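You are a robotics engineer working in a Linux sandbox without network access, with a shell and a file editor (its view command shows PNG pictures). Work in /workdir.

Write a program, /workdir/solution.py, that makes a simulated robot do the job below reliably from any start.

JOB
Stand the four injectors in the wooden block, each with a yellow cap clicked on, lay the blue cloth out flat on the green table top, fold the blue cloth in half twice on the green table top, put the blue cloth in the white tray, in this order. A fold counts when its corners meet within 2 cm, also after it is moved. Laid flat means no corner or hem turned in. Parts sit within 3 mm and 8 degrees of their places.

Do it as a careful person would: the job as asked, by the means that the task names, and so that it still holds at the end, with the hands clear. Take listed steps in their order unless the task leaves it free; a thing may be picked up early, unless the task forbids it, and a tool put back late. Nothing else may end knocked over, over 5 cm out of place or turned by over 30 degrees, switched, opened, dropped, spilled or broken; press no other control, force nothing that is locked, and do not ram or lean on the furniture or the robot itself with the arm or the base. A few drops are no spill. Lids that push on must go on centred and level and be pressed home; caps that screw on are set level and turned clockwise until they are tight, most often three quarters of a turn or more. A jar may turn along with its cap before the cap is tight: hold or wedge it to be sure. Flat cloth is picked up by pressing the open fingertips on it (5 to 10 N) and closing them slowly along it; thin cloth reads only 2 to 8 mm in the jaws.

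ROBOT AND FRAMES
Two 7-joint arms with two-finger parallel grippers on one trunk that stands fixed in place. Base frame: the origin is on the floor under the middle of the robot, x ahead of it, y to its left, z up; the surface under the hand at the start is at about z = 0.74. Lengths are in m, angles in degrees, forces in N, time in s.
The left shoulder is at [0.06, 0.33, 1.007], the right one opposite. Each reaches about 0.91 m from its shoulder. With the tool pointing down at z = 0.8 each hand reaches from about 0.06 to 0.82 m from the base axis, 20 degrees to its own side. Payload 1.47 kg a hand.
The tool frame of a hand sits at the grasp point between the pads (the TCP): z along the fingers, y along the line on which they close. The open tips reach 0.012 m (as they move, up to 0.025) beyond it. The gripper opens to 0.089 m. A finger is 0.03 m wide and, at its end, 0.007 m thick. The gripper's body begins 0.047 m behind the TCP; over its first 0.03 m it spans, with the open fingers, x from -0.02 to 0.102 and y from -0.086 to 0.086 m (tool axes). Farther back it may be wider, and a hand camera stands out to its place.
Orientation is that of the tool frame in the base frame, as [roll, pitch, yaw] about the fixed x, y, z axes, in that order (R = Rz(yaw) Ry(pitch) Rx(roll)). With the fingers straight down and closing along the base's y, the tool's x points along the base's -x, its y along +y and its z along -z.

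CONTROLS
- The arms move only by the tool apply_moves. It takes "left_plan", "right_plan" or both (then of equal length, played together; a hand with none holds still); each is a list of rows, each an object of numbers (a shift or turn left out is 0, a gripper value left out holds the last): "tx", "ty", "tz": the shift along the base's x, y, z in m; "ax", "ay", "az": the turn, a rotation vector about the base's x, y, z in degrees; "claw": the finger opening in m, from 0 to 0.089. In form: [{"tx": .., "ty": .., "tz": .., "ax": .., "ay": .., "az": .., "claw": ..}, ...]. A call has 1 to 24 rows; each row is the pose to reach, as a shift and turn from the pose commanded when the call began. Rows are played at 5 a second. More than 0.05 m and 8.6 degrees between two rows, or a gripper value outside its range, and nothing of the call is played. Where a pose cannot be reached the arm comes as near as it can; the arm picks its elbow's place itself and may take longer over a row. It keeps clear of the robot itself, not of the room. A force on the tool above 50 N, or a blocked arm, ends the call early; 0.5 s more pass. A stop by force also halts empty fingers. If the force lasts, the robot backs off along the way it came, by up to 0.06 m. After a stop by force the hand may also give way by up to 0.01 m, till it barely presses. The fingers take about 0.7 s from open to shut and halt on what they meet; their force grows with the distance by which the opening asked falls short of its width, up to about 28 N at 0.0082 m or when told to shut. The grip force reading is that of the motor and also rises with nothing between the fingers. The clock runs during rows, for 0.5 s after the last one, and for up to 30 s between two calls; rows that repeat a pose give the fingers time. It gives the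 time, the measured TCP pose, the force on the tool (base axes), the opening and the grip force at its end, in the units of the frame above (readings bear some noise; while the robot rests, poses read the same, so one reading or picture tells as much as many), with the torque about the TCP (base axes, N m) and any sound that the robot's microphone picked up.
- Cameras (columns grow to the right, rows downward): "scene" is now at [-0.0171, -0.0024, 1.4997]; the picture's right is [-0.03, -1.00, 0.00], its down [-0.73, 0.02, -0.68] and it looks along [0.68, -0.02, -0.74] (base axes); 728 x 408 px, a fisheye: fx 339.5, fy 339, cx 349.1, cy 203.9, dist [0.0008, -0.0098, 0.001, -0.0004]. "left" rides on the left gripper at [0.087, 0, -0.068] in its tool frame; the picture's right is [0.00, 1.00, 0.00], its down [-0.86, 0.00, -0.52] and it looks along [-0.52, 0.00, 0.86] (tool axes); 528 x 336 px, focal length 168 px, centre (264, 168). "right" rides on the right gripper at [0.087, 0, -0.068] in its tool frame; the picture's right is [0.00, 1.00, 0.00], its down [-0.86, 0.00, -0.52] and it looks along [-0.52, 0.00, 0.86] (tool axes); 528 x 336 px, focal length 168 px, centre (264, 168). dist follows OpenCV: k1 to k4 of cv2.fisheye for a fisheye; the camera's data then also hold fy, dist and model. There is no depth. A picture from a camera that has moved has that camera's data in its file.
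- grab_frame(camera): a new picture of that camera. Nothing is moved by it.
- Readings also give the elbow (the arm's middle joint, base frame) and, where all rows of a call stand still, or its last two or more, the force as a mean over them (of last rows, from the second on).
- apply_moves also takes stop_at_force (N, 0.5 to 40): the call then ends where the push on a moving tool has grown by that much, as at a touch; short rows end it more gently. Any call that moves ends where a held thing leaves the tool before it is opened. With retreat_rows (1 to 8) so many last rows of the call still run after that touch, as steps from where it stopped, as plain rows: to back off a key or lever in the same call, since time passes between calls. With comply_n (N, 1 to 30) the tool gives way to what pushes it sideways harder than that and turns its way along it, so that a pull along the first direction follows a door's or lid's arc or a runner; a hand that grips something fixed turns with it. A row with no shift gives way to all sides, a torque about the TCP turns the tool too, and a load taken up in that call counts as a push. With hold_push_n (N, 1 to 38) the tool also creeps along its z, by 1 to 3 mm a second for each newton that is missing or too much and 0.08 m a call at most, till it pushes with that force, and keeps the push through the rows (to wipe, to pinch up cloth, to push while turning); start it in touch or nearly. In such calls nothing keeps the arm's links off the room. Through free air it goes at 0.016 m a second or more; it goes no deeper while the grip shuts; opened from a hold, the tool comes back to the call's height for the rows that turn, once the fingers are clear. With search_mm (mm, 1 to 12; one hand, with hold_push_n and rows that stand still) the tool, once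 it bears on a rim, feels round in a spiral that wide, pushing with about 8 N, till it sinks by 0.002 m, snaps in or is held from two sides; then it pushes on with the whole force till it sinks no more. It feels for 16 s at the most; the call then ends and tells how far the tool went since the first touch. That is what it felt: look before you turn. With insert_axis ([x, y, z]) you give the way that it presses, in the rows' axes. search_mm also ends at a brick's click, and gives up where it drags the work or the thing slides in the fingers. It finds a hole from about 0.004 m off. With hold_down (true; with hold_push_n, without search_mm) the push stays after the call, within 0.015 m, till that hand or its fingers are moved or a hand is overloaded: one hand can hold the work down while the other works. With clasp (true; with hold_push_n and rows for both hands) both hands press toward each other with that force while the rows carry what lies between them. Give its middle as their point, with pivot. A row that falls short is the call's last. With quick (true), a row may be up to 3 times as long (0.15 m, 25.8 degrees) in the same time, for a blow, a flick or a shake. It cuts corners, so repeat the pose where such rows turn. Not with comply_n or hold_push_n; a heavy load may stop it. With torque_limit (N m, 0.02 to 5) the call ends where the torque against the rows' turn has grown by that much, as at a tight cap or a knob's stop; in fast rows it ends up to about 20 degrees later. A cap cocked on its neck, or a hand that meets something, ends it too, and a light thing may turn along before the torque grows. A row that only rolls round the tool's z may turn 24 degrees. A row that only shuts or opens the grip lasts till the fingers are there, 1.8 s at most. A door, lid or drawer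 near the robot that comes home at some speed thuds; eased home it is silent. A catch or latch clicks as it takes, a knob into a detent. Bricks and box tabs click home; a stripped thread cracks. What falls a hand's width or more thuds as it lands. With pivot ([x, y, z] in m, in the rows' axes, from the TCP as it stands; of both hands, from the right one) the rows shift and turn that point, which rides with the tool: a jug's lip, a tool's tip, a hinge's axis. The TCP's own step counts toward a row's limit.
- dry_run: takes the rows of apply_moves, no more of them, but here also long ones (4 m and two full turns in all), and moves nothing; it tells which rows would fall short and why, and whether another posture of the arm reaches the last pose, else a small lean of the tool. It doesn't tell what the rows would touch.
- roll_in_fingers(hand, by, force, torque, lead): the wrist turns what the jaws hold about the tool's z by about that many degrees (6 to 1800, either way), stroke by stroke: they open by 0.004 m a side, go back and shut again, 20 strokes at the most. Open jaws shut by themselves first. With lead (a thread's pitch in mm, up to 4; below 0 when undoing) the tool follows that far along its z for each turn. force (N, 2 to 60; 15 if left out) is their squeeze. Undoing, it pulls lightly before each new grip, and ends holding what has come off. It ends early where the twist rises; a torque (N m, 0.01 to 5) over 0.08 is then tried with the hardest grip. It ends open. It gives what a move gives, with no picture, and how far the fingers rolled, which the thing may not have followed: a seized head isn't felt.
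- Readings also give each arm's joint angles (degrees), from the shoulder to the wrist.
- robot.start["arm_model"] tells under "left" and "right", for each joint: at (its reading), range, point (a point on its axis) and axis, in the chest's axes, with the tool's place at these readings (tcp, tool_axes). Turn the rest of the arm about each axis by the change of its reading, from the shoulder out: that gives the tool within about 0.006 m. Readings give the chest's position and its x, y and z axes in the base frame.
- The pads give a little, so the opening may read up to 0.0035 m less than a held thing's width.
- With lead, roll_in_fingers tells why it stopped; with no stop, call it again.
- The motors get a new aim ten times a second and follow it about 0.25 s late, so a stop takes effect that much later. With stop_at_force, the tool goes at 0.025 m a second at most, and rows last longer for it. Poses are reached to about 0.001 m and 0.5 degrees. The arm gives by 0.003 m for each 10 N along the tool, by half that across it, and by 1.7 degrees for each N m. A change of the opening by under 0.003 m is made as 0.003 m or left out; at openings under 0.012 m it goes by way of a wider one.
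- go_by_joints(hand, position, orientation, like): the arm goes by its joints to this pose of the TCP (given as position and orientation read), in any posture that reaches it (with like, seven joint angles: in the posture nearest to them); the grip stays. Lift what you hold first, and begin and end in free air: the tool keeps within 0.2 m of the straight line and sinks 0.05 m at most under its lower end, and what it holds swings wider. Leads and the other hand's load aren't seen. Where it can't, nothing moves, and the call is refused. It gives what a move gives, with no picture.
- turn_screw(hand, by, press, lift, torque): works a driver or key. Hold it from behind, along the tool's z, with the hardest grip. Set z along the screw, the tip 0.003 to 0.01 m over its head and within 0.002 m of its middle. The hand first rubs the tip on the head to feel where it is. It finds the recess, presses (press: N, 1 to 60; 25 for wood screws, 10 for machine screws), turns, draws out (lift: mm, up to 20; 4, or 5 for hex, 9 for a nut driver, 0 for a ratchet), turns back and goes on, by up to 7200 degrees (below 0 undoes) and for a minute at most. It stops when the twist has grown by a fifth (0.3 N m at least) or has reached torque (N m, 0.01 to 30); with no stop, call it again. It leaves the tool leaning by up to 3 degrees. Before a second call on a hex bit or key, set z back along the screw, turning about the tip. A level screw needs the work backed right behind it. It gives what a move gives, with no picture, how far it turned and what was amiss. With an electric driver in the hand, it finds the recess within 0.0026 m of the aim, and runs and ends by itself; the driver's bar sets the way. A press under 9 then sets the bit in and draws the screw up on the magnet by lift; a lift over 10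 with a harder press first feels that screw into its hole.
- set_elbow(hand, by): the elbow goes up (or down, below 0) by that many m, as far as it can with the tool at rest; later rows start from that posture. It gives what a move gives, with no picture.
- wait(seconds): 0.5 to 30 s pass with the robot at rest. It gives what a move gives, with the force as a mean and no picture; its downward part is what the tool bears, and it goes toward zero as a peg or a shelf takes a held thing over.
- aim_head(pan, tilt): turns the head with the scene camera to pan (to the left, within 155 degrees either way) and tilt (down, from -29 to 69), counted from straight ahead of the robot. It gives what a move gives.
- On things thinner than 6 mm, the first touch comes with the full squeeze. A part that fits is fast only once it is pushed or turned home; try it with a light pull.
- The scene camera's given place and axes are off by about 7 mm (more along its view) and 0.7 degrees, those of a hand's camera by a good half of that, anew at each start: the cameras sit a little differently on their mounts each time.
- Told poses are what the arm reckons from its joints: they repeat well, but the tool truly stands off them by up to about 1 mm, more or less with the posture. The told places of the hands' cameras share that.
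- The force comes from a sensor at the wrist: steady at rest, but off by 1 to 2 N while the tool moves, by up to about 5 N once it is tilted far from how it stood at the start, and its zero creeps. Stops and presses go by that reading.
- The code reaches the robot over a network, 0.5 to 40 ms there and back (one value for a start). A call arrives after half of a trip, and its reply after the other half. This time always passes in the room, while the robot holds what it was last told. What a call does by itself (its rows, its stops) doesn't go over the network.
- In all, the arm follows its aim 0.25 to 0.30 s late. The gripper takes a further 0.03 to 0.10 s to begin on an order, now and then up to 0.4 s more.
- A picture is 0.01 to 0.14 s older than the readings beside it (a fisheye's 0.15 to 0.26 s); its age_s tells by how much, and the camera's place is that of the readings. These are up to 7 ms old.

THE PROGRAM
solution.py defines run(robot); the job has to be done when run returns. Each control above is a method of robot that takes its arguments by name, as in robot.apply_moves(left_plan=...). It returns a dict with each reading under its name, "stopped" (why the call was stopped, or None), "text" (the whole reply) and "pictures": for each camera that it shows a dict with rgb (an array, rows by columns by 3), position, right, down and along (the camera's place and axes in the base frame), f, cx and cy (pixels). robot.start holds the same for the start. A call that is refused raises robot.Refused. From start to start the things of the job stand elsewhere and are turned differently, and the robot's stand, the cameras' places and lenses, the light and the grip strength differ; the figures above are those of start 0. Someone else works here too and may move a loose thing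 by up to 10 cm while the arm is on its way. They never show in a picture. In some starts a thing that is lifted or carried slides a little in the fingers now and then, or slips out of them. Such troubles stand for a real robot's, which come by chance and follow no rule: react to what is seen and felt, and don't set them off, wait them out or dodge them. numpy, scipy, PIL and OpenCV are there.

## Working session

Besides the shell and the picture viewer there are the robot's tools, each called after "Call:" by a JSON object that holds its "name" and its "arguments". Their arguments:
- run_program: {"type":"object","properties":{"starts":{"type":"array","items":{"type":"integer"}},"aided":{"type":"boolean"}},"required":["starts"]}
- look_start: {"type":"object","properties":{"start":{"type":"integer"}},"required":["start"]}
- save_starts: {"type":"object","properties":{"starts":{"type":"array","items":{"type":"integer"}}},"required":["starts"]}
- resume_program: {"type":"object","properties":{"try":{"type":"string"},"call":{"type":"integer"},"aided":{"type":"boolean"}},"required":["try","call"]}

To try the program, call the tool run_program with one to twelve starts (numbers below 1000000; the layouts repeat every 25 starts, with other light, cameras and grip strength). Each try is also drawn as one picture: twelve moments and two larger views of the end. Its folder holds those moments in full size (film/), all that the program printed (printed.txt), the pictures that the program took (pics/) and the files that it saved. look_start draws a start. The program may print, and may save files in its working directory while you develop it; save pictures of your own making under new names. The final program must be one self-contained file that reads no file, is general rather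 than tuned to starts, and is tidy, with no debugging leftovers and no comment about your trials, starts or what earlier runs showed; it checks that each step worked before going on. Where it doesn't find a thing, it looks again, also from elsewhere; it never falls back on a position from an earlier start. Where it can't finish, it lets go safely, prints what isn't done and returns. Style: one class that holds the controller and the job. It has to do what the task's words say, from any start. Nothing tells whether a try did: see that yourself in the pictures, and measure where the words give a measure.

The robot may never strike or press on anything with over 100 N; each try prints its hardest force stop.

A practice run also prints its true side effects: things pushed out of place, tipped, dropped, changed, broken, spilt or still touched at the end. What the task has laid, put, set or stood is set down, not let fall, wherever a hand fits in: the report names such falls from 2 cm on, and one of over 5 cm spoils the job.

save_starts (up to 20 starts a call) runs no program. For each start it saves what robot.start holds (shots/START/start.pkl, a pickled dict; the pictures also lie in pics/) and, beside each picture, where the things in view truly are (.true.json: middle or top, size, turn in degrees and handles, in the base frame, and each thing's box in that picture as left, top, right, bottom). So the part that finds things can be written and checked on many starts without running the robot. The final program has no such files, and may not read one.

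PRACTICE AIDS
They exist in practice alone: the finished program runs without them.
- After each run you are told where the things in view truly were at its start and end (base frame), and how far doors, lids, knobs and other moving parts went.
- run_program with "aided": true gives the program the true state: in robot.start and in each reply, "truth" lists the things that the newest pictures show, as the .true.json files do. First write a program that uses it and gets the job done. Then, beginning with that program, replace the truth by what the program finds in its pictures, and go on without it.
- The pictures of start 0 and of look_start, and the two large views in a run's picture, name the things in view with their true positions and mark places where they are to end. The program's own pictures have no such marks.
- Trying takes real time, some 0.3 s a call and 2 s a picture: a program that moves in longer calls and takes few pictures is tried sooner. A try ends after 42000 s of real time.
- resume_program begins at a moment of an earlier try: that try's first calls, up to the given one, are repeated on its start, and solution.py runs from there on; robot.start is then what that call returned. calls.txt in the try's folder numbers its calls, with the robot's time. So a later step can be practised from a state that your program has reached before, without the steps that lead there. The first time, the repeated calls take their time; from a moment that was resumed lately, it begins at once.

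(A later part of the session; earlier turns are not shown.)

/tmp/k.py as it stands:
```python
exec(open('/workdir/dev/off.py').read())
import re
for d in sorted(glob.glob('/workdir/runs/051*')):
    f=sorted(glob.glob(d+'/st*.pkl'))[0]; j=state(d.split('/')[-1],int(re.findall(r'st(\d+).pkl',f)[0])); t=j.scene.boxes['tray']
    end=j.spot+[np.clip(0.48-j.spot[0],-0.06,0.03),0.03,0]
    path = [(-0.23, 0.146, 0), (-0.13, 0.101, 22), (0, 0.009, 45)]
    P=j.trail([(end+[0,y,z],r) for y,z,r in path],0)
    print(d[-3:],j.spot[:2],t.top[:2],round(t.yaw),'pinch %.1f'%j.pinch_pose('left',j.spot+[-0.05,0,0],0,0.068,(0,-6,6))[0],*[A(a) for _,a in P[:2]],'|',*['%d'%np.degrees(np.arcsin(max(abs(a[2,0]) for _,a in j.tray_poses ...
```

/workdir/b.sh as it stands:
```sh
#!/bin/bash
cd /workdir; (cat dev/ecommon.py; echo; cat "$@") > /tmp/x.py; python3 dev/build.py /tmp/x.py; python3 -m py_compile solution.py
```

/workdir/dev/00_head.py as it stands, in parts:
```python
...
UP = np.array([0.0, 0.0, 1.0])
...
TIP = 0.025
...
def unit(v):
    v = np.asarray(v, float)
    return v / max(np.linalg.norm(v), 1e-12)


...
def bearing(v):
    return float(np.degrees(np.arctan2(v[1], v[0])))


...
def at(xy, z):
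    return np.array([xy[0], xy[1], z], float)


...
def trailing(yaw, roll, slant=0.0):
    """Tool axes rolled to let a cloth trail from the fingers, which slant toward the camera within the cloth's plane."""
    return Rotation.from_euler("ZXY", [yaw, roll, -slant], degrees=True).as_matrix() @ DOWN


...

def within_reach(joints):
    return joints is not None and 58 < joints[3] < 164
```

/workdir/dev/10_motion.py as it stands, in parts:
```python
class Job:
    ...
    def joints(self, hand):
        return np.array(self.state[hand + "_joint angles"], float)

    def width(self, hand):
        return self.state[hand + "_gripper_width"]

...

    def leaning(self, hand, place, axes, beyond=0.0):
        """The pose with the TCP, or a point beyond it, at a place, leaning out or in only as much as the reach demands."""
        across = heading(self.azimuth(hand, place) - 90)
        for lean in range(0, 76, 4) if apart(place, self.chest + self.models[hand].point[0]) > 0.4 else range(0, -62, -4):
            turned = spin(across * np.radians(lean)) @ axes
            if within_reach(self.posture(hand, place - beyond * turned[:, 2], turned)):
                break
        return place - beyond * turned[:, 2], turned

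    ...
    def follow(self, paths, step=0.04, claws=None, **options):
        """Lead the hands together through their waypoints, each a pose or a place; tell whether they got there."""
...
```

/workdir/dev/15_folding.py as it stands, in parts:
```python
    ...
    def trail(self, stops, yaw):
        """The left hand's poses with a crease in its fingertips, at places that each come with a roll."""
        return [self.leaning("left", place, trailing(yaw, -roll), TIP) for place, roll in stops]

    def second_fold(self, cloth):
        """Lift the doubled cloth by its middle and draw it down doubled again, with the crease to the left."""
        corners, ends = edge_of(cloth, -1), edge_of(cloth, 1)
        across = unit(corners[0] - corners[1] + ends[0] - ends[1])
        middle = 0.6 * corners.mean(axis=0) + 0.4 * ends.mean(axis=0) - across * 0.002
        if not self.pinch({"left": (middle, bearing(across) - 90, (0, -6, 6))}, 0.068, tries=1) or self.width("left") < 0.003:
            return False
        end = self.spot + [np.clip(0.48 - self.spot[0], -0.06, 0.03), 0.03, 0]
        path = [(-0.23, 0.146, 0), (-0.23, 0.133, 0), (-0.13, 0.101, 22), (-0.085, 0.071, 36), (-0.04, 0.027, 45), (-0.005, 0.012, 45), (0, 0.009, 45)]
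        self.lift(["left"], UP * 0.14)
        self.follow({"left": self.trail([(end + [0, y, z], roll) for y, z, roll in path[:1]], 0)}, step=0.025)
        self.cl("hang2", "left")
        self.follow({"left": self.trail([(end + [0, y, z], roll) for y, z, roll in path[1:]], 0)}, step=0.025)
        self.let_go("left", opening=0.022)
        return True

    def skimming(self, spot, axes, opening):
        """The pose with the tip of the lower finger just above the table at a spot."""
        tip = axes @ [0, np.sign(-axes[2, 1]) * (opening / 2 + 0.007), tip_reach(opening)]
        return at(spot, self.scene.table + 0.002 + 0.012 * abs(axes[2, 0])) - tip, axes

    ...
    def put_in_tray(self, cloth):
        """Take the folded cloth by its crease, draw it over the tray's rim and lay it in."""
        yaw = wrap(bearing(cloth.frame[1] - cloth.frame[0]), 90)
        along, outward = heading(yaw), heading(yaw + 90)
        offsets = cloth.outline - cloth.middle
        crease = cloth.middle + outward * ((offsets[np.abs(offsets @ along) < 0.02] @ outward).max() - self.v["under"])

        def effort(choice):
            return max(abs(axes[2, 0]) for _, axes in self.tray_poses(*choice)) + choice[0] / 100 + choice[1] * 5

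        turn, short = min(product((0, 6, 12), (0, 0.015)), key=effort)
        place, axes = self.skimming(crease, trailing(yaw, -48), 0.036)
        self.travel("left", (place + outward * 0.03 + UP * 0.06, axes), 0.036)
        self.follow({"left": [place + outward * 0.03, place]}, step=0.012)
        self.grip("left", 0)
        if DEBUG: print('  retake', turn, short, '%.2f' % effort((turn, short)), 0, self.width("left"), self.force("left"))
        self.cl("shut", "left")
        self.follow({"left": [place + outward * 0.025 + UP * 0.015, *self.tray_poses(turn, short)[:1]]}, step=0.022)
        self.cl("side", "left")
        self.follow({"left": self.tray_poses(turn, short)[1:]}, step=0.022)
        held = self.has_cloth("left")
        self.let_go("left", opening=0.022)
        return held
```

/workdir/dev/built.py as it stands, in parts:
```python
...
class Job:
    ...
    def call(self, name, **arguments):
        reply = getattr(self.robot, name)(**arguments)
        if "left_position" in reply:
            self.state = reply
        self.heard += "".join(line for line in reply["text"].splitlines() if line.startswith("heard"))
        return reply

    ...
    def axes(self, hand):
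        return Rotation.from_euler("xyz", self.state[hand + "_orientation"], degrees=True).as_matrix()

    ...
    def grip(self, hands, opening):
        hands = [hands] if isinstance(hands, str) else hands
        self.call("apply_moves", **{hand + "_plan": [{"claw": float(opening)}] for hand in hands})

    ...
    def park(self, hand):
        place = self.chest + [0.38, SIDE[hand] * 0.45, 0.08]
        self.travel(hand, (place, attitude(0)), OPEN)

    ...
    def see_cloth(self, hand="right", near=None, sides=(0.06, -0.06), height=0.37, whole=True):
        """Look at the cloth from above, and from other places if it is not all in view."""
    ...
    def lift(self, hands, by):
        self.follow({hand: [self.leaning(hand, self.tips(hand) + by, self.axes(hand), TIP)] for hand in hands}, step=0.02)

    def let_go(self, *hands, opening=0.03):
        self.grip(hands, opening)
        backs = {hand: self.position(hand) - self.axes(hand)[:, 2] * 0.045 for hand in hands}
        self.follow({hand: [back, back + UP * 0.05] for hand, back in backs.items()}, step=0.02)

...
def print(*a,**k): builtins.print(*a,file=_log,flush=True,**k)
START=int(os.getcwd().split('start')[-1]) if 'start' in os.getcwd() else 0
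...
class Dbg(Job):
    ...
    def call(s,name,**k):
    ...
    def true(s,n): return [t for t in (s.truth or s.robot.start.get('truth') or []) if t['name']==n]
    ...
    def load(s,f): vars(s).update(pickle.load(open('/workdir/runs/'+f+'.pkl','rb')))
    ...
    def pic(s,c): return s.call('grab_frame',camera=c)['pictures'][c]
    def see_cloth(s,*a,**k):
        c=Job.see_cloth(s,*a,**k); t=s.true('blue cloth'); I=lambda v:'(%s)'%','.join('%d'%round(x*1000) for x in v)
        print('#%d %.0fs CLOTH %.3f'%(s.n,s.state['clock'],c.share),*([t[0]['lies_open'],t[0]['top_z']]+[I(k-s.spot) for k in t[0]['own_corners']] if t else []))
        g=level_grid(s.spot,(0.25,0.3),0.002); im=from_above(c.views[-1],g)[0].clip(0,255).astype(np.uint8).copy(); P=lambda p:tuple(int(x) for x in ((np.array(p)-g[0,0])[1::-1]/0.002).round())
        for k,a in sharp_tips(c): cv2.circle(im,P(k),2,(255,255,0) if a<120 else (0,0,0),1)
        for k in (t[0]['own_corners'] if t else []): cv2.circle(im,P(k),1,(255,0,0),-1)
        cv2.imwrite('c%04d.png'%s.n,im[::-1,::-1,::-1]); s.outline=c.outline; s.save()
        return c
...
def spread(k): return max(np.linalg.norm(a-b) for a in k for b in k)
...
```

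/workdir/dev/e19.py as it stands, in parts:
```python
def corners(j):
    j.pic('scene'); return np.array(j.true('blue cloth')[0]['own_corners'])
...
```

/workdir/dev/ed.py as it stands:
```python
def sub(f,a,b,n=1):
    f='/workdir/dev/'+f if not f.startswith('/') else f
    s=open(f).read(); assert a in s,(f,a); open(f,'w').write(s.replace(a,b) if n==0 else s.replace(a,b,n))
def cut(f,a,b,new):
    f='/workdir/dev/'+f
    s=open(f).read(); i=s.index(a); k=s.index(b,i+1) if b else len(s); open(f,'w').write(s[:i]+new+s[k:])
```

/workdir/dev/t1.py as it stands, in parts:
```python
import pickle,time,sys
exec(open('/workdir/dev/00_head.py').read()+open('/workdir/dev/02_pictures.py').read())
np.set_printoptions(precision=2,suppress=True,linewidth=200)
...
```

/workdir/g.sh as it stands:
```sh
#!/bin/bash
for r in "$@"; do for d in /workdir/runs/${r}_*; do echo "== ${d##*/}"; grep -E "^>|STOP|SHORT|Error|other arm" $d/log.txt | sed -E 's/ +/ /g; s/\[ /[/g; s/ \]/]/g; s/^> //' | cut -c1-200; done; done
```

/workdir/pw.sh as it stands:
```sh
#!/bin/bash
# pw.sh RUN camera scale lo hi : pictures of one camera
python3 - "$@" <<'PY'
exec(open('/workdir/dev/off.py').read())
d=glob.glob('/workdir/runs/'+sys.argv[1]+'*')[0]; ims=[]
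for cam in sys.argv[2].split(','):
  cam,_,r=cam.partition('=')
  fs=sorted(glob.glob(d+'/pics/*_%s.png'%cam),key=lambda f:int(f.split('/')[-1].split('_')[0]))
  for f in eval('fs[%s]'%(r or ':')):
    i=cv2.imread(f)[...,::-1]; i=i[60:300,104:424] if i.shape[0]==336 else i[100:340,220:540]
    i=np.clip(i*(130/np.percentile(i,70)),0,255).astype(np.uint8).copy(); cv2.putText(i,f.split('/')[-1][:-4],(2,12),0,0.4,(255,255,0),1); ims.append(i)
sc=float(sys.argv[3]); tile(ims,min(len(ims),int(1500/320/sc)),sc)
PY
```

View /workdir/pics/m.png

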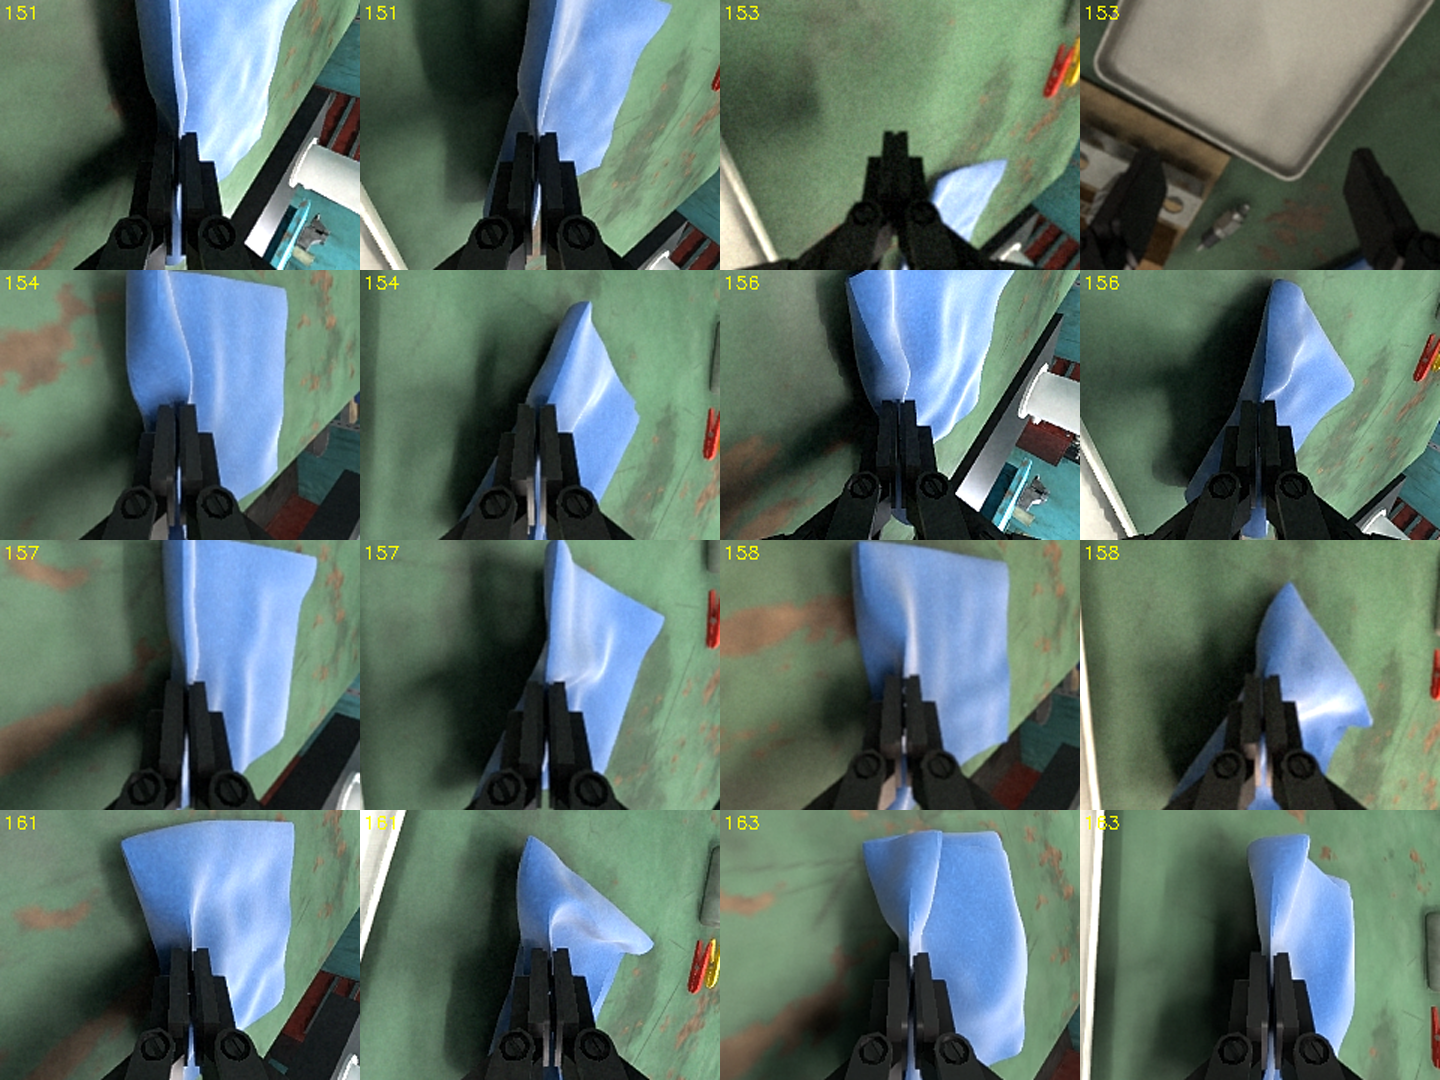

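```bash
cd /workdir && python3 - <<'E'
exec(open('dev/ed.py').read())
f='15_folding.py'
sub(f,'''        self.let_go("left", opening=0.022)
        return True

    def skimming''','''        self.cl("laid", "left")
        if self.v["anti"] is not None:
            self.follow({"left": self.trail([(end + [0, -self.v["back"], self.v["low"]], -self.v["anti"])], 0)})
            self.cl("bent", "left")
        self.let_go("left", opening=self.v["wide"])
        return True

    def skimming''')
sub('00_head.py','''def within_reach(joints):
    return joints is not None and 58 < joints[3] < 164''','''def within_reach(joints, elbow=58):
    return joints is not None and elbow < joints[3] < 164''')
sub('10_motion.py','def leaning(self, hand, place, axes, beyond=0.0):','def leaning(self, hand, place, axes, beyond=0.0, elbow=58):')
sub('10_motion.py','place - beyond * turned[:, 2], turned)):','place - beyond * turned[:, 2], turned), elbow):')
sub(f,'trailing(yaw, -roll), TIP)','trailing(yaw, -roll), TIP, 40)')
sub(f,'self.scene.table + 0.002 + 0.012','self.scene.table + self.v["skim"] + 0.012')
sub(f,'''        self.follow({"left": [place + outward * 0.03, place]}, step=0.012)
''','''        self.follow({"left": [place + outward * 0.04]}, step=0.02)
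        self.cl("near", "left")
        self.follow({"left": [place]}, step=0.012)
        self.cl("under", "left")
''')
sub(f,'place + outward * 0.03 + UP * 0.06','place + outward * 0.04 + UP * 0.06')
E
cat > dev/e32.py <<'E'
FROM={126:('041',176),152:('051',241),157:('051',277),151:('051',409)}
def from_outline(o):
    c=Record(outline=o,middle=o.mean(0)); box=cv2.boxPoints(cv2.minAreaRect(o[:,:2].astype(np.float32)))
    c.frame=np.array(sorted((at(k,o[0,2]) for k in box),key=lambda k:bearing(k-c.middle))); sides=[unit(b-a) for a,b in zip(c.frame,np.roll(c.frame,-1,axis=0))]
    c.corners=np.array([o[np.argmax(o@(a-b))] for a,b in zip(np.roll(sides,1,axis=0),sides)]); return c
def run(robot):
    j=Dbg(robot); j.load('%s_start%d/st%d'%(FROM[START][0],START,FROM[START][1])); j.scene.views=[]; j.save=lambda:0
    N=int(os.getcwd().split('/')[-1].split('_')[0]); v=eval(open('/workdir/q.txt').read()).get(N,{}); print('>',v)
    j.v=v=dict(dict(anti=25,back=0.008,low=0.009,wide=0.03,under=0.018,skim=0.001),**v)
    try:
        cloth=from_outline(j.outline); j.pic('right'); K=np.array(j.true('blue cloth')[0]['own_corners']); o=np.argsort(-K[:,1]); order=sorted(o[:2],key=lambda i:-K[i,2])+sorted(o[2:],key=lambda i:K[i,2])
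        I=lambda v:'(%s)'%','.join('%d'%round(x*1000) for x in v)
        def cl(tag,cam):
            j.pic(cam); t=j.true('blue cloth')[0]; K=np.array(t['own_corners'])[order]; R=(K-at(K[3],.74))
            print('>',tag,'S%.0f'%(spread(K)*1000),*map(I,R),I(K[3]-j.spot),j.width('left'),t['top_z'],t['lies_open'])
        j.cl=cl; j.park('right')
        j.second_fold(cloth); j.park('left'); c=j.see_cloth(); cl('fold','right'); j.park('right')
        j.put_in_tray(c); t=j.scene.boxes['tray']; c=j.see_cloth('left',t.top,(0,),0.25,False); o=(c.outline-t.top)@t.turn; print('> tray',*(np.r_[o.min(0)[:2],o.max(0)[:2]]*1000).round().astype(int)); cl('end','left')
    except Exception:
        import traceback; print('>',traceback.format_exc())
E
./b.sh dev/e32.py; echo "{59:dict(),60:dict()}" > q.txt; python3 /tmp/k.py | cut -d'|' -f2 | tr '\n' ';'
```

```text
 7 3 0 0 0; 0 0 0 0 0; 7 7 0 0 0; 0 0 0 0 0; 31 27 15 3 23; 0 0 0 0 0; 19 15 3 0 11; 27 23 11 0 19; 15 11 0 0 7; 47 39 27 15 31; 59 38 24 17 28; 15 11 0 0 7;
```

Call:
{"name": "resume_program", "arguments": {"try": "051_start157", "call": 277, "aided": true}}

```text
start 157: the program ran to its end; ended at 712 s after 43 calls; force stops 0; side effects: none; picture: runs/059_start157/film.png
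truly, at the start (base frame, m): tested injector middle [0.526, 0.408, 0.764], turned 25.0 degrees; tested injector middle [0.57, 0.348, 0.802], turned -90.0 degrees; tested injector middle [0.57, 0.302, 0.802], turned -90.0 degrees; tested injector middle [0.57, 0.256, 0.802], turned -90.0 degrees; yellow dust cap middle [0.361, 0.404, 0.759], turned 56.0 degrees; yellow dust cap middle [0.417, 0.417, 0.759], turned -14.0 degrees; yellow dust cap middle [0.423, 0.34, 0.759], turned 6.0 degrees; yellow dust cap middle [0.529, 0.365, 0.759], turned -113.0 degrees; blue cloth middle [0.448, -0.347, 0.76], its own corners [[0.546, -0.312, 0.741], [0.493, -0.415, 0.741], [0.369, -0.354, 0.741], [0.491, -0.298, 0.786]], 24% lying open; green table top top [0.67, 0.14, 0.74], turned -90.0 degrees; cloth tray top [0.778, 0.266, 0.744], turned -104.0 degrees; red peg middle [0.685, -0.205, 0.746], turned -4.0 degrees; carrying block middle [0.472, 0.325, 0.777], turned -90.0 degrees; yellow peg middle [0.685, -0.255, 0.746], turned 5.0 degrees; injector board middle [0.48, 0.325, 0.77], turned -90.0 degrees; peg tin middle [0.795, -0.225, 0.755], turned 0.0 degrees
truly, at the end (base frame, m): tested injector middle [0.526, 0.408, 0.764], turned 25.0 degrees; tested injector middle [0.57, 0.348, 0.802], turned -90.0 degrees; tested injector middle [0.57, 0.302, 0.802], turned -90.0 degrees; tested injector middle [0.57, 0.256, 0.802], turned -90.0 degrees; yellow dust cap middle [0.361, 0.404, 0.759], turned 56.0 degrees; blue cloth middle [0.785, 0.267, 0.748], its own corners [[0.716, 0.185, 0.745], [0.715, 0.184, 0.749], [0.715, 0.186, 0.751], [0.715, 0.19, 0.745]], 26% lying open; green table top top [0.67, 0.14, 0.74], turned -90.0 degrees; cloth tray top [0.778,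 0.266, 0.744], turned -104.0 degrees; white tray middle [0.778, 0.266, 0.751], turned -104.0 degrees; carrying block middle [0.472, 0.325, 0.777], turned -90.0 degrees; injector board middle [0.48, 0.325, 0.77], turned -90.0 degrees; folded orange t-shirt middle [0.793, 0.591, 0.769], turned -89.0 degrees; folded orange t-shirt middle [0.81, 0.596, 0.749], turned -91.0 degrees
```

Call:
{"name": "resume_program", "arguments": {"try": "041_start126", "call": 176, "aided": true}}

```text
start 126: the program ran to its end; ended at 461 s after 43 calls; force stops 0; side effects: none; picture: runs/060_start126/film.png
truly, at the start (base frame, m): tested injector middle [0.57, 0.344, 0.802], turned -90.0 degrees; tested injector middle [0.57, 0.298, 0.802], turned -90.0 degrees; tested injector middle [0.57, 0.252, 0.802], turned -90.0 degrees; tested injector middle [0.57, 0.206, 0.802], turned -90.0 degrees; yellow dust cap middle [0.528, 0.278, 0.759], turned -95.0 degrees; yellow dust cap middle [0.524, 0.373, 0.759], turned 161.0 degrees; yellow dust cap middle [0.529, 0.33, 0.759], turned 143.0 degrees; yellow dust cap middle [0.407, 0.355, 0.759], turned 63.0 degrees; blue cloth middle [0.413, -0.366, 0.757], its own corners [[0.519, -0.292, 0.741], [0.479, -0.402, 0.741], [0.343, -0.378, 0.741], [0.331, -0.284, 0.741]], 29% lying open; green table top top [0.67, 0.09, 0.74], turned -90.0 degrees; cloth tray top [0.74, 0.275, 0.744], turned -90.0 degrees; carrying block middle [0.472, 0.275, 0.777], turned -90.0 degrees; injector board middle [0.48, 0.275, 0.77], turned -90.0 degrees; red peg middle [0.685, -0.255, 0.746], turned -4.0 degrees; yellow peg middle [0.685, -0.305, 0.746], turned 5.0 degrees
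truly, at the end (base frame, m): tested injector middle [0.57, 0.344, 0.802], turned -90.0 degrees; tested injector middle [0.57, 0.298, 0.802], turned -90.0 degrees; tested injector middle [0.57, 0.252, 0.802], turned -90.0 degrees; tested injector middle [0.57, 0.206, 0.802], turned -90.0 degrees; blue cloth middle [0.736, 0.273, 0.748], its own corners [[0.663, 0.212, 0.75], [0.665, 0.214, 0.754], [0.654, 0.192, 0.745], [0.659, 0.187, 0.748]], 28% lying open; green table top top [0.67, 0.09, 0.74], turned -90.0 degrees; cloth tray top [0.74, 0.275, 0.744], turned -90.0 degrees; white tray middle [0.74, 0.275, 0.751], turned -90.0 degrees; carrying block middle [0.472, 0.275, 0.777], turned -90.0 degrees; injector board middle [0.48, 0.275, 0.77], turned -90.0 degrees; folded orange t-shirt middle [0.794, 0.542, 0.769], turned -89.0 degrees; folded orange t-shirt middle [0.811, 0.547, 0.749], turned -91.0 degrees; orange t-shirt middle [0.463, 0.555, 0.783], its own corners (two of the hem, then the upper outer ends) [[0.344, 0.555, 0.749], [0.502, 0.571, 0.745], [0.364, 0.44, 0.756], [0.385, 0.636, 0.749]], the middle of its top edge [0.591, 0.484, 0.746], 14% lying open; laundry tray middle [0.47, 0.547, 0.762], turned -90.0 degrees
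```

```bash
cd /workdir && ./g.sh 059 060 && ./pw.sh 059 left,right=1:2 1.15
```

```text
== 059_start157
{}
hang2 S12 (2,11,19) (-5,9,15) (-3,1,16) (0,0,22) (-70,-216,22) 0.0079 0.91 0.1
laid S9 (3,1,1) (2,-6,1) (1,-6,6) (0,0,7) (-77,-91,7) 0.0084 0.765 0.26
bent S9 (4,2,1) (3,-6,1) (2,-5,5) (0,0,7) (-76,-91,7) 0.004 0.782 0.21
fold S8 (2,3,1) (2,-4,1) (1,-4,5) (0,0,7) (-73,-101,7) 0.0889 0.757 0.26
near S8 (2,3,1) (2,-4,1) (1,-4,5) (0,0,7) (-73,-101,7) 0.0356 0.757 0.26
under S9 (2,4,1) (2,-4,1) (1,-4,5) (0,0,7) (-74,-108,7) 0.0356 0.763 0.25
shut S9 (2,3,1) (2,-4,1) (1,-4,6) (0,0,7) (-75,-111,7) 0.0048 0.768 0.24
side S8 (3,3,1) (1,-4,1) (0,-3,5) (0,0,7) (137,21,7) 0.0048 0.8 0.2
tray -92 -94 107 106
end S7 (0,4,5) (1,-1,5) (0,-2,9) (0,0,11) (234,196,11) 0.0884 0.761 0.26
== 060_start126
{}
hang2 S34 (-1,34,17) (-1,23,15) (-1,12,16) (0,0,21) (-67,-225,21) 0.0045 0.917 0.07
laid S11 (-5,5,1) (3,-3,2) (1,-2,4) (0,0,8) (-76,-96,8) 0.0039 0.79 0.24
bent S11 (-6,5,1) (2,-3,2) (0,-2,3) (0,0,7) (-75,-97,7) 0.0039 0.78 0.22
fold S12 (-7,6,1) (2,-2,2) (0,-1,2) (0,0,7) (-74,-104,7) 0.0888 0.77 0.25
near S12 (-7,6,1) (2,-2,2) (0,-1,2) (0,0,7) (-74,-104,7) 0.0357 0.77 0.25
under S13 (-7,7,1) (2,-2,1) (0,0,2) (0,0,7) (-74,-107,7) 0.0357 0.769 0.24
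shut S12 (-7,7,1) (1,-2,1) (-1,0,2) (0,0,7) (-74,-110,7) 0.0033 0.77 0.25
side S26 (-19,-11,1) (-15,-21,4) (-2,-2,7) (0,0,10) (142,61,10) 0.0033 0.796 0.25
tray -86 -93 83 84
end S28 (-11,-22,5) (-6,-27,8) (-2,-2,10) (0,0,14) (174,264,14) 0.0888 0.761 0.28
```

View /workdir/pics/m.png

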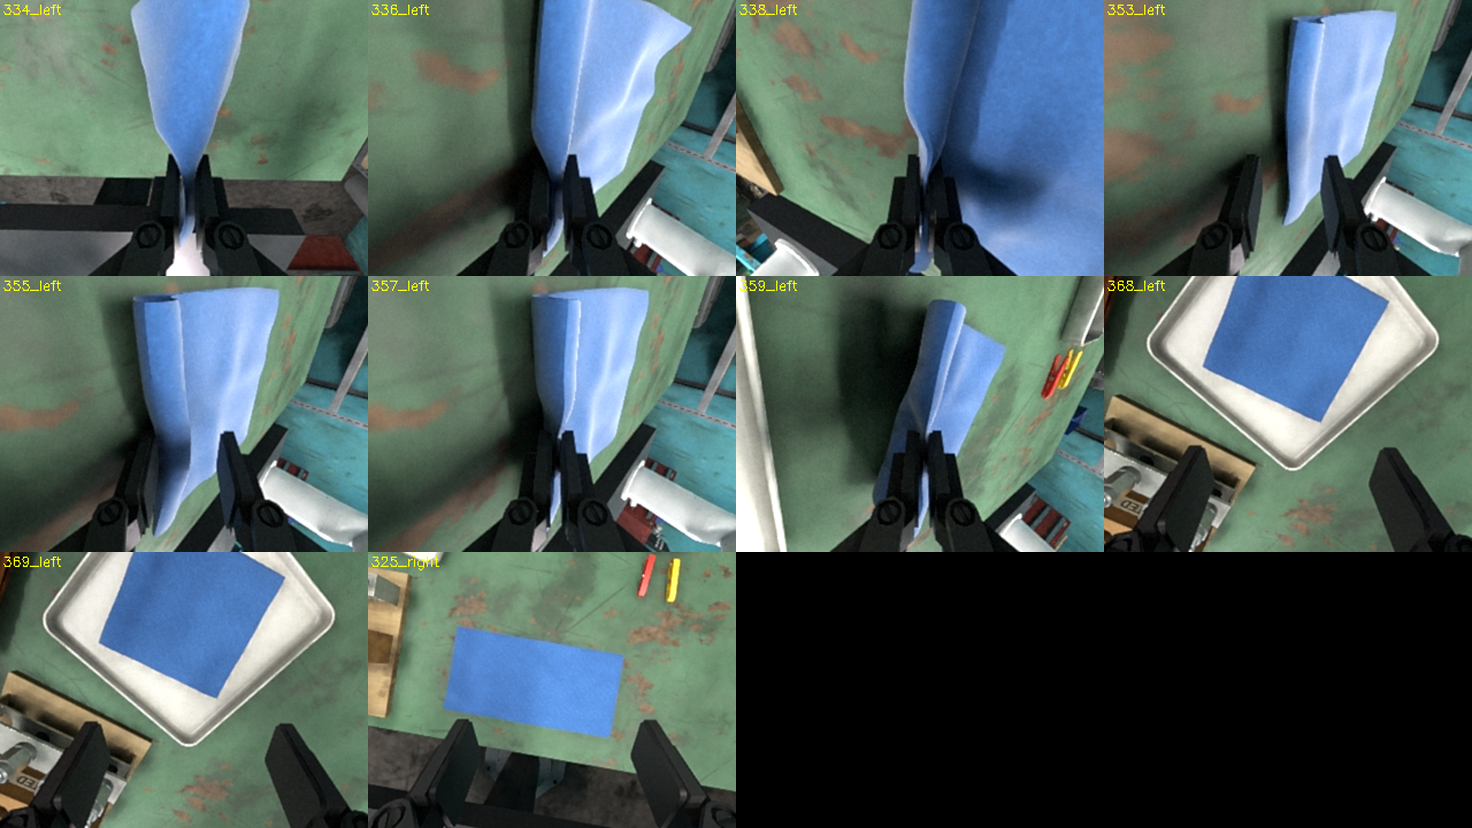

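```bash
cd /workdir && ./pw.sh 060 left=0:8 1.15
```

```text
(no output)
```

View /workdir/pics/m.png

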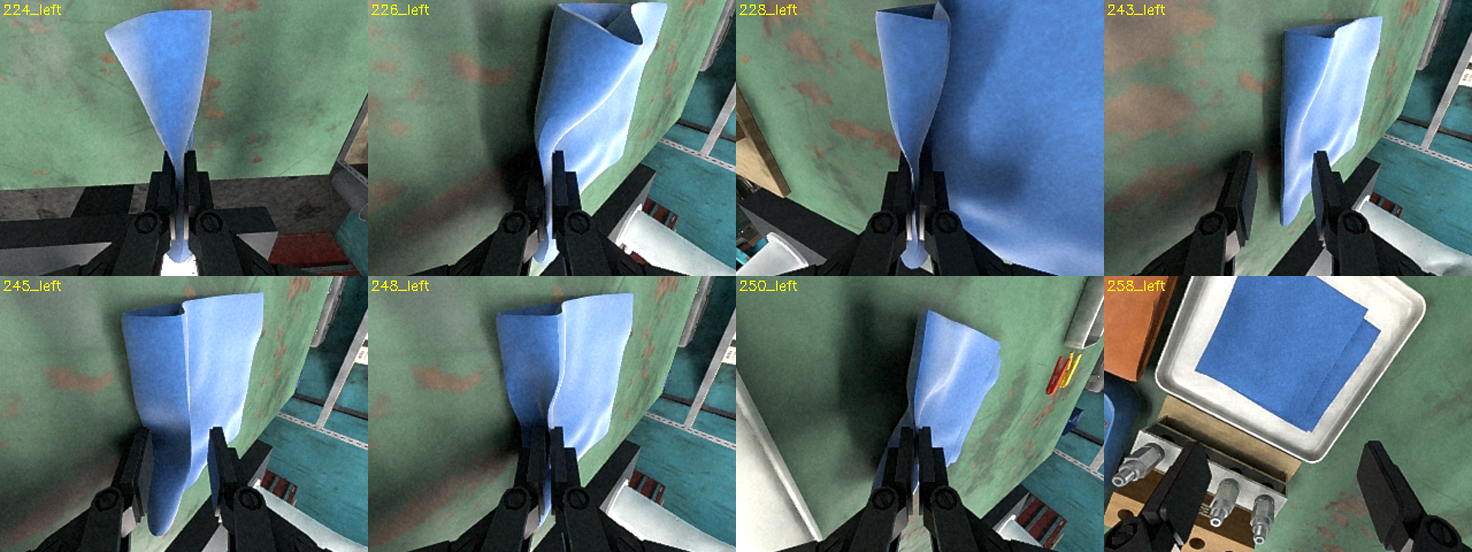

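```bash
cd /workdir && python3 - <<'E'
exec(open('dev/ed.py').read())
f='15_folding.py'
sub(f,'0.6 * corners.mean(axis=0) + 0.4 * ends.mean(axis=0) - across * 0.002','(1 - self.v["part"]) * corners.mean(axis=0) + self.v["part"] * ends.mean(axis=0) - across * 0.001')
cut(f,'        path = [(-0.23, 0.146, 0)','        self.lift(["left"]','        path = self.v["path"]\n')
sub(f,'trailing(yaw, -48), 0.036)','trailing(yaw, -self.v["roll"]), 0.036)')
sub(f,'''        self.grip("left", 0)
''','''        way = axes[:, 1] * np.sign(-axes[2, 1]) * self.v["still"]
        self.call("apply_moves", left_plan=[dict(zip(("tx", "ty", "tz"), map(float, way * (0.036 - max(w, 0.004)) / 2)), claw=w) for w in (0.028, 0.02, 0.013, 0, 0, 0)])
''')
sub('e32.py',"anti=25,back=0.008,low=0.009,wide=0.03,under=0.018,skim=0.001","anti=None,back=0.004,low=0.009,wide=0.024,under=0.012,skim=0.001,part=0.5,roll=48,still=0,path=[(-0.25, 0.146, 0), (-0.25, 0.133, 0), (-0.17, 0.101, 22), (-0.125, 0.071, 36), (-0.08, 0.027, 45), (-0.045, 0.012, 45), (0.01, 0.009, 45)]")
E
./b.sh dev/e32.py; echo "{61:dict(),62:dict(anti=10,still=0.5,under=0.018)}" > q.txt
```

```text
(no output)
```

Call:
{"name": "resume_program", "arguments": {"try": "041_start126", "call": 176, "aided": true}}

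```text
start 126: the program ran to its end; ended at 454 s after 40 calls; force stops 0; side effects: none; picture: runs/061_start126/film.png
truly, at the start (base frame, m): tested injector middle [0.57, 0.344, 0.802], turned -90.0 degrees; tested injector middle [0.57, 0.298, 0.802], turned -90.0 degrees; tested injector middle [0.57, 0.252, 0.802], turned -90.0 degrees; tested injector middle [0.57, 0.206, 0.802], turned -90.0 degrees; yellow dust cap middle [0.528, 0.278, 0.759], turned -95.0 degrees; yellow dust cap middle [0.524, 0.373, 0.759], turned 161.0 degrees; yellow dust cap middle [0.529, 0.33, 0.759], turned 143.0 degrees; yellow dust cap middle [0.407, 0.355, 0.759], turned 63.0 degrees; blue cloth middle [0.413, -0.366, 0.757], its own corners [[0.519, -0.292, 0.741], [0.479, -0.402, 0.741], [0.343, -0.378, 0.741], [0.331, -0.284, 0.741]], 29% lying open; green table top top [0.67, 0.09, 0.74], turned -90.0 degrees; cloth tray top [0.74, 0.275, 0.744], turned -90.0 degrees; carrying block middle [0.472, 0.275, 0.777], turned -90.0 degrees; injector board middle [0.48, 0.275, 0.77], turned -90.0 degrees; red peg middle [0.685, -0.255, 0.746], turned -4.0 degrees; yellow peg middle [0.685, -0.305, 0.746], turned 5.0 degrees
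truly, at the end (base frame, m): tested injector middle [0.57, 0.344, 0.802], turned -90.0 degrees; tested injector middle [0.57, 0.298, 0.802], turned -90.0 degrees; tested injector middle [0.57, 0.252, 0.802], turned -90.0 degrees; tested injector middle [0.57, 0.206, 0.802], turned -90.0 degrees; blue cloth middle [0.734, 0.277, 0.748], its own corners [[0.663, 0.214, 0.75], [0.663, 0.218, 0.754], [0.653, 0.198, 0.745], [0.66, 0.188, 0.745]], 29% lying open; green table top top [0.67, 0.09, 0.74], turned -90.0 degrees; cloth tray top [0.74, 0.275, 0.744], turned -90.0 degrees; white tray middle [0.74, 0.275, 0.751], turned -90.0 degrees; carrying block middle [0.472, 0.275, 0.777], turned -90.0 degrees; injector board middle [0.48, 0.275, 0.77], turned -90.0 degrees; folded orange t-shirt middle [0.794, 0.542, 0.769], turned -89.0 degrees; folded orange t-shirt middle [0.811, 0.547, 0.749], turned -91.0 degrees; orange t-shirt middle [0.463, 0.555, 0.783], its own corners (two of the hem, then the upper outer ends) [[0.344, 0.555, 0.749], [0.502, 0.571, 0.745], [0.364, 0.44, 0.756], [0.385, 0.636, 0.749]], the middle of its top edge [0.591, 0.484, 0.746], 14% lying open; laundry tray middle [0.47, 0.547, 0.762], turned -90.0 degrees
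```

Call:
{"name": "resume_program", "arguments": {"try": "041_start126", "call": 176, "aided": true}}

```text
start 126: the program ran to its end; ended at 461 s after 42 calls; force stops 0; side effects: none; picture: runs/062_start126/film.png
truly, at the start (base frame, m): tested injector middle [0.57, 0.344, 0.802], turned -90.0 degrees; tested injector middle [0.57, 0.298, 0.802], turned -90.0 degrees; tested injector middle [0.57, 0.252, 0.802], turned -90.0 degrees; tested injector middle [0.57, 0.206, 0.802], turned -90.0 degrees; yellow dust cap middle [0.528, 0.278, 0.759], turned -95.0 degrees; yellow dust cap middle [0.524, 0.373, 0.759], turned 161.0 degrees; yellow dust cap middle [0.529, 0.33, 0.759], turned 143.0 degrees; yellow dust cap middle [0.407, 0.355, 0.759], turned 63.0 degrees; blue cloth middle [0.413, -0.366, 0.757], its own corners [[0.519, -0.292, 0.741], [0.479, -0.402, 0.741], [0.343, -0.378, 0.741], [0.331, -0.284, 0.741]], 29% lying open; green table top top [0.67, 0.09, 0.74], turned -90.0 degrees; cloth tray top [0.74, 0.275, 0.744], turned -90.0 degrees; carrying block middle [0.472, 0.275, 0.777], turned -90.0 degrees; injector board middle [0.48, 0.275, 0.77], turned -90.0 degrees; red peg middle [0.685, -0.255, 0.746], turned -4.0 degrees; yellow peg middle [0.685, -0.305, 0.746], turned 5.0 degrees
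truly, at the end (base frame, m): tested injector middle [0.57, 0.344, 0.802], turned -90.0 degrees; tested injector middle [0.57, 0.298, 0.802], turned -90.0 degrees; tested injector middle [0.57, 0.252, 0.802], turned -90.0 degrees; tested injector middle [0.57, 0.206, 0.802], turned -90.0 degrees; blue cloth middle [0.721, 0.285, 0.749], its own corners [[0.637, 0.221, 0.747], [0.641, 0.235, 0.753], [0.635, 0.225, 0.745], [0.636, 0.22, 0.746]], 25% lying open; green table top top [0.67, 0.09, 0.74], turned -90.0 degrees; cloth tray top [0.74, 0.275, 0.744], turned -90.0 degrees; white tray middle [0.74, 0.275, 0.751], turned -90.0 degrees; carrying block middle [0.472, 0.275, 0.777], turned -90.0 degrees; injector board middle [0.48, 0.275, 0.77], turned -90.0 degrees; folded orange t-shirt middle [0.794, 0.542, 0.769], turned -89.0 degrees; folded orange t-shirt middle [0.811, 0.547, 0.749], turned -91.0 degrees; orange t-shirt middle [0.463, 0.555, 0.783], its own corners (two of the hem, then the upper outer ends) [[0.344, 0.555, 0.749], [0.502, 0.571, 0.745], [0.364, 0.44, 0.756], [0.385, 0.636, 0.749]], the middle of its top edge [0.591, 0.484, 0.746], 14% lying open; laundry tray middle [0.47, 0.547, 0.762], turned -90.0 degrees
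```

```bash
cd /workdir && ./g.sh 061 062 | grep -v -E '^(near|hang2)' && ./pw.sh 061 left=0:6 0.78 && cp pics/m.png /tmp/a.png && ./pw.sh 062 left=1:7 0.78 && python3 -c "
import cv2,numpy as np; cv2.imwrite('pics/m.png',np.vstack([cv2.imread('/tmp/a.png'),cv2.imread('pics/m.png')]))"
```

```text
== 061_start126
{}
laid S19 (-10,14,1) (0,-2,1) (1,-2,2) (0,0,8) (-85,-89,8) 0.006 0.77 0.24
fold S20 (-10,14,1) (0,-2,1) (1,-3,2) (0,0,8) (-85,-89,8) 0.0888 0.766 0.25
under S20 (-10,15,1) (0,-1,1) (1,-2,2) (0,0,9) (-85,-93,9) 0.0357 0.766 0.25
shut S20 (-10,14,1) (0,-2,1) (1,-3,2) (0,0,9) (-85,-93,9) 0.0036 0.769 0.24
side S29 (-19,-6,1) (-15,-23,1) (-3,-4,6) (0,0,11) (146,62,11) 0.0036 0.799 0.25
tray -88 -91 82 88
end S31 (-10,-20,5) (-3,-30,5) (0,-4,10) (0,0,14) (172,268,14) 0.0888 0.76 0.29
== 062_start126
{'anti': 10, 'still': 0.5, 'under': 0.018}
laid S9 (0,4,1) (2,-1,1) (0,-1,3) (0,0,9) (-89,-87,9) 0.0045 0.77 0.25
bent S9 (0,4,1) (3,-1,1) (0,0,3) (0,0,9) (-91,-94,9) 0.0045 0.779 0.22
fold S9 (0,3,1) (3,-2,1) (0,-1,3) (0,0,9) (-91,-93,9) 0.0888 0.767 0.26
under S9 (0,3,1) (3,-2,1) (0,-1,3) (0,0,9) (-91,-99,9) 0.036 0.767 0.25
shut S8 (-1,2,1) (2,-3,1) (-1,-2,3) (0,0,8) (-89,-105,8) 0.0024 0.767 0.25
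side S22 (-15,-8,1) (-16,-14,2) (-16,-11,7) (0,0,9) (121,92,9) 0.0021 0.817 0.22
tray -106 -77 73 102
end S17 (-6,-10,5) (-5,-15,6) (-4,-14,7) (0,0,13) (150,285,13) 0.0888 0.771 0.25
```

View /workdir/pics/m.png

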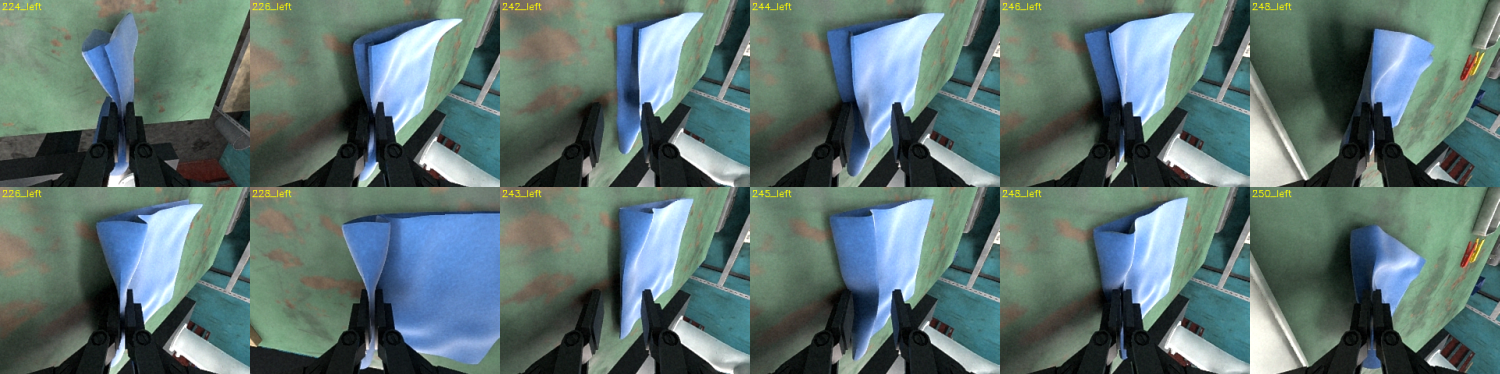

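```bash
cd /workdir && cat dev/e28.py; for r in 048 049 050; do echo == $r; cut -c1-220 runs/${r}_*/log.txt | tail -12; done
```

```text
def run(robot):
    j=Dbg(robot); j.load('041_start126/st176'); j.scene.views=[]
    N=int(os.getcwd().split('/')[-1].split('_')[0]); v=eval(open('/workdir/q.txt').read()).get(N,{}); j.v=v=dict(dict(under=0.01,mode='pin',depth=0.022,w0=0.04,roll=-8,force=9,slant=16,along=0),**v); print(v)
    try:
        yaw=-12; out=heading(yaw-135)
        j.release(); c=j.see_cloth(); polar(j,'before',out); j.park('right')
        along, outward = heading(yaw), heading(yaw + 90)
        offsets = c.outline - c.middle
        edge = c.middle + outward * (offsets[np.abs(offsets @ along) < 0.02] @ outward).max()
        if v['mode']=='skim':
            j.put_in_tray(c,yaw)
        else:
            w0=v['w0']; axes=trailing(yaw,v['roll'],v['slant']); spot=edge+outward*(w0/2-v['depth'])+along*v['along']
            place=at(spot,j.scene.table+0.012+0.012*abs(axes[2,0]))-axes[:,2]*tip_reach(w0)
            j.come_down({'left':(place,axes)},w0)
            j.call("apply_moves", left_plan=[{}]*3, hold_push_n=v['force'])
            polar(j,'pressed',out,'left'); print(j.tips('left'),j.force('left'))
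            ws=[*np.arange(w0-0.005,0.0125,-0.005),0,0,0,0]
            rows=[dict(zip(('tx','ty','tz'),map(float,-outward*(w0-max(w,0.006))/2)),claw=float(w)) for w in ws]
            j.call("apply_moves", left_plan=rows, hold_push_n=v['force'])
            polar(j,'shut',out,'left'); print(j.tips('left'),j.force('left'),j.width('left'))
            p=j.position('left'); P=j.tray_poses(v['slant'],0,0)
            j.follow({'left':[p+UP*0.012]},step=0.01); polar(j,'up',out,'left')
            j.follow({'left':P[:1]},step=0.022); polar(j,'side',out,'left'); j.pic('scene')
            j.follow({'left':P[1:3]},step=0.022); polar(j,'over',out,'left'); j.pic('scene')
            j.follow({'left':P[3:]},step=0.022); polar(j,'in',out,'left'); print(j.width('left'))
            j.let_go('left',opening=0.022)
        t=j.scene.boxes['tray']; c=j.see_cloth('left',t.top,(0,),0.25,False); o=(c.outline-t.top)@t.turn; print('tray',*(np.r_[o.min(0)[:2],o.max(0)[:2]]*1000).round().astype(int))
        polar(j,'end',heading(t.yaw-135),'left')
    except Exception:
        import traceback; print(traceback.format_exc())
== 048
  #13 pinch {'right': (array([0.033, 0.   , 0.012]), 1, 0.0045), 'left': (array([-0.079, -0.001,  0.012]), -179, 0.0048)}
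> hang2 S32 x 2 0 -1 -1 y 15 8 -6 -17 z 8 5 5 13 0.0048 0.0045
> end S11 x -3 1 1 1 y 6 -1 -4 -1 z 1 1 3 8 0.0219 0.0216
Traceback (most recent call last):
  File "solution.py", line 2103, in run
    e=j.second_fold(c); cl('end','right'); j.save()
                                           ~~~~~~^^
  File "solution.py", line 2059, in save
    pickle.dump(dict({k:v for k,v in vars(s).items() if k not in ('robot','state','scene','seen','truth','n','limit','cloth')},scene=sc),open('st%d.pkl'%s.n,'wb'))
    ~~~~~~~~~~~^^^^^^^^^^^^^^^^^^^^^^^^^^^^^^^^^^^^^^^^^^^^^^^^^^^^^^^^^^^^^^^^^^^^^^^^^^^^^^^^^^^^^^^^^^^^^^^^^^^^^^^^^^^^^^^^^^^^^^^^^^^^^^^^^^^^^^^^^^^^^^^^^^^^
AttributeError: Can't get local object 'run.<locals>.cl'

== 049
#18 shut S14 lat 5 -1 -6 2 rad 3 -8 1 3 z 4 9 1 1 at -101 -72
[ 0.4975 -0.0105  0.7464] [1.1 3.3 9.1] 0.006
#20 up S14 lat 5 -1 -6 2 rad 3 -8 1 3 z 4 9 1 1 at -101 -73
#22 side S24 lat 6 -3 -6 3 rad 6 -16 3 7 z 4 8 1 1 at 129 57
#25 over S22 lat 6 -6 -3 3 rad 3 -13 4 6 z 7 14 5 5 at 156 236
  #27 STOP apply_moves stopped in row 6 (left hand): the force on the tool passed its limit at 50 N (the readings are from after the stop); the commanded pose is now the measured one
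#28 in S21 lat 6 -6 -3 3 rad 3 -12 4 5 z 6 14 5 5 at 157 271
0.0039
  #31 TEXT left hand out of reach, approached as far as the arm can: row 1
#34 478s CLOTH 0.272 0.26 0.768 (157,263,7) (163,282,14) (151,271,5) (154,265,5)
tray -98 -69 71 96
#35 end S21 lat 6 -3 -4 2 rad 5 -13 3 5 z 7 14 5 5 at 157 270
== 050
{'under': 0.01, 'mode': 'skim', 'depth': 0.022, 'w0': 0.04, 'roll': -8, 'force': 9, 'slant': 16, 'along': 0}
  #5 TEXT right hand out of reach, approached as far as the arm can: row 1
#10 445s CLOTH 0.273 0.27 0.759 (-103,-78,2) (-101,-77,8) (-106,-67,1) (-103,-75,1)
#11 before S13 lat 3 4 -8 1 rad 2 0 -2 0 z 2 8 1 1 at -103 -74
  retake 0 0 0 0.7 0.0039 [3.8 1.5 1.7]
  #21 TEXT left hand out of reach, approached as far as the arm can: row 1
#23 475s CLOTH 0.278 0.26 0.766 (164,255,7) (166,259,13) (160,262,5) (163,257,5)
tray -88 -81 81 88
#24 end S10 lat 3 1 -5 1 rad 2 -2 0 1 z 7 13 5 5 at 164 258
```

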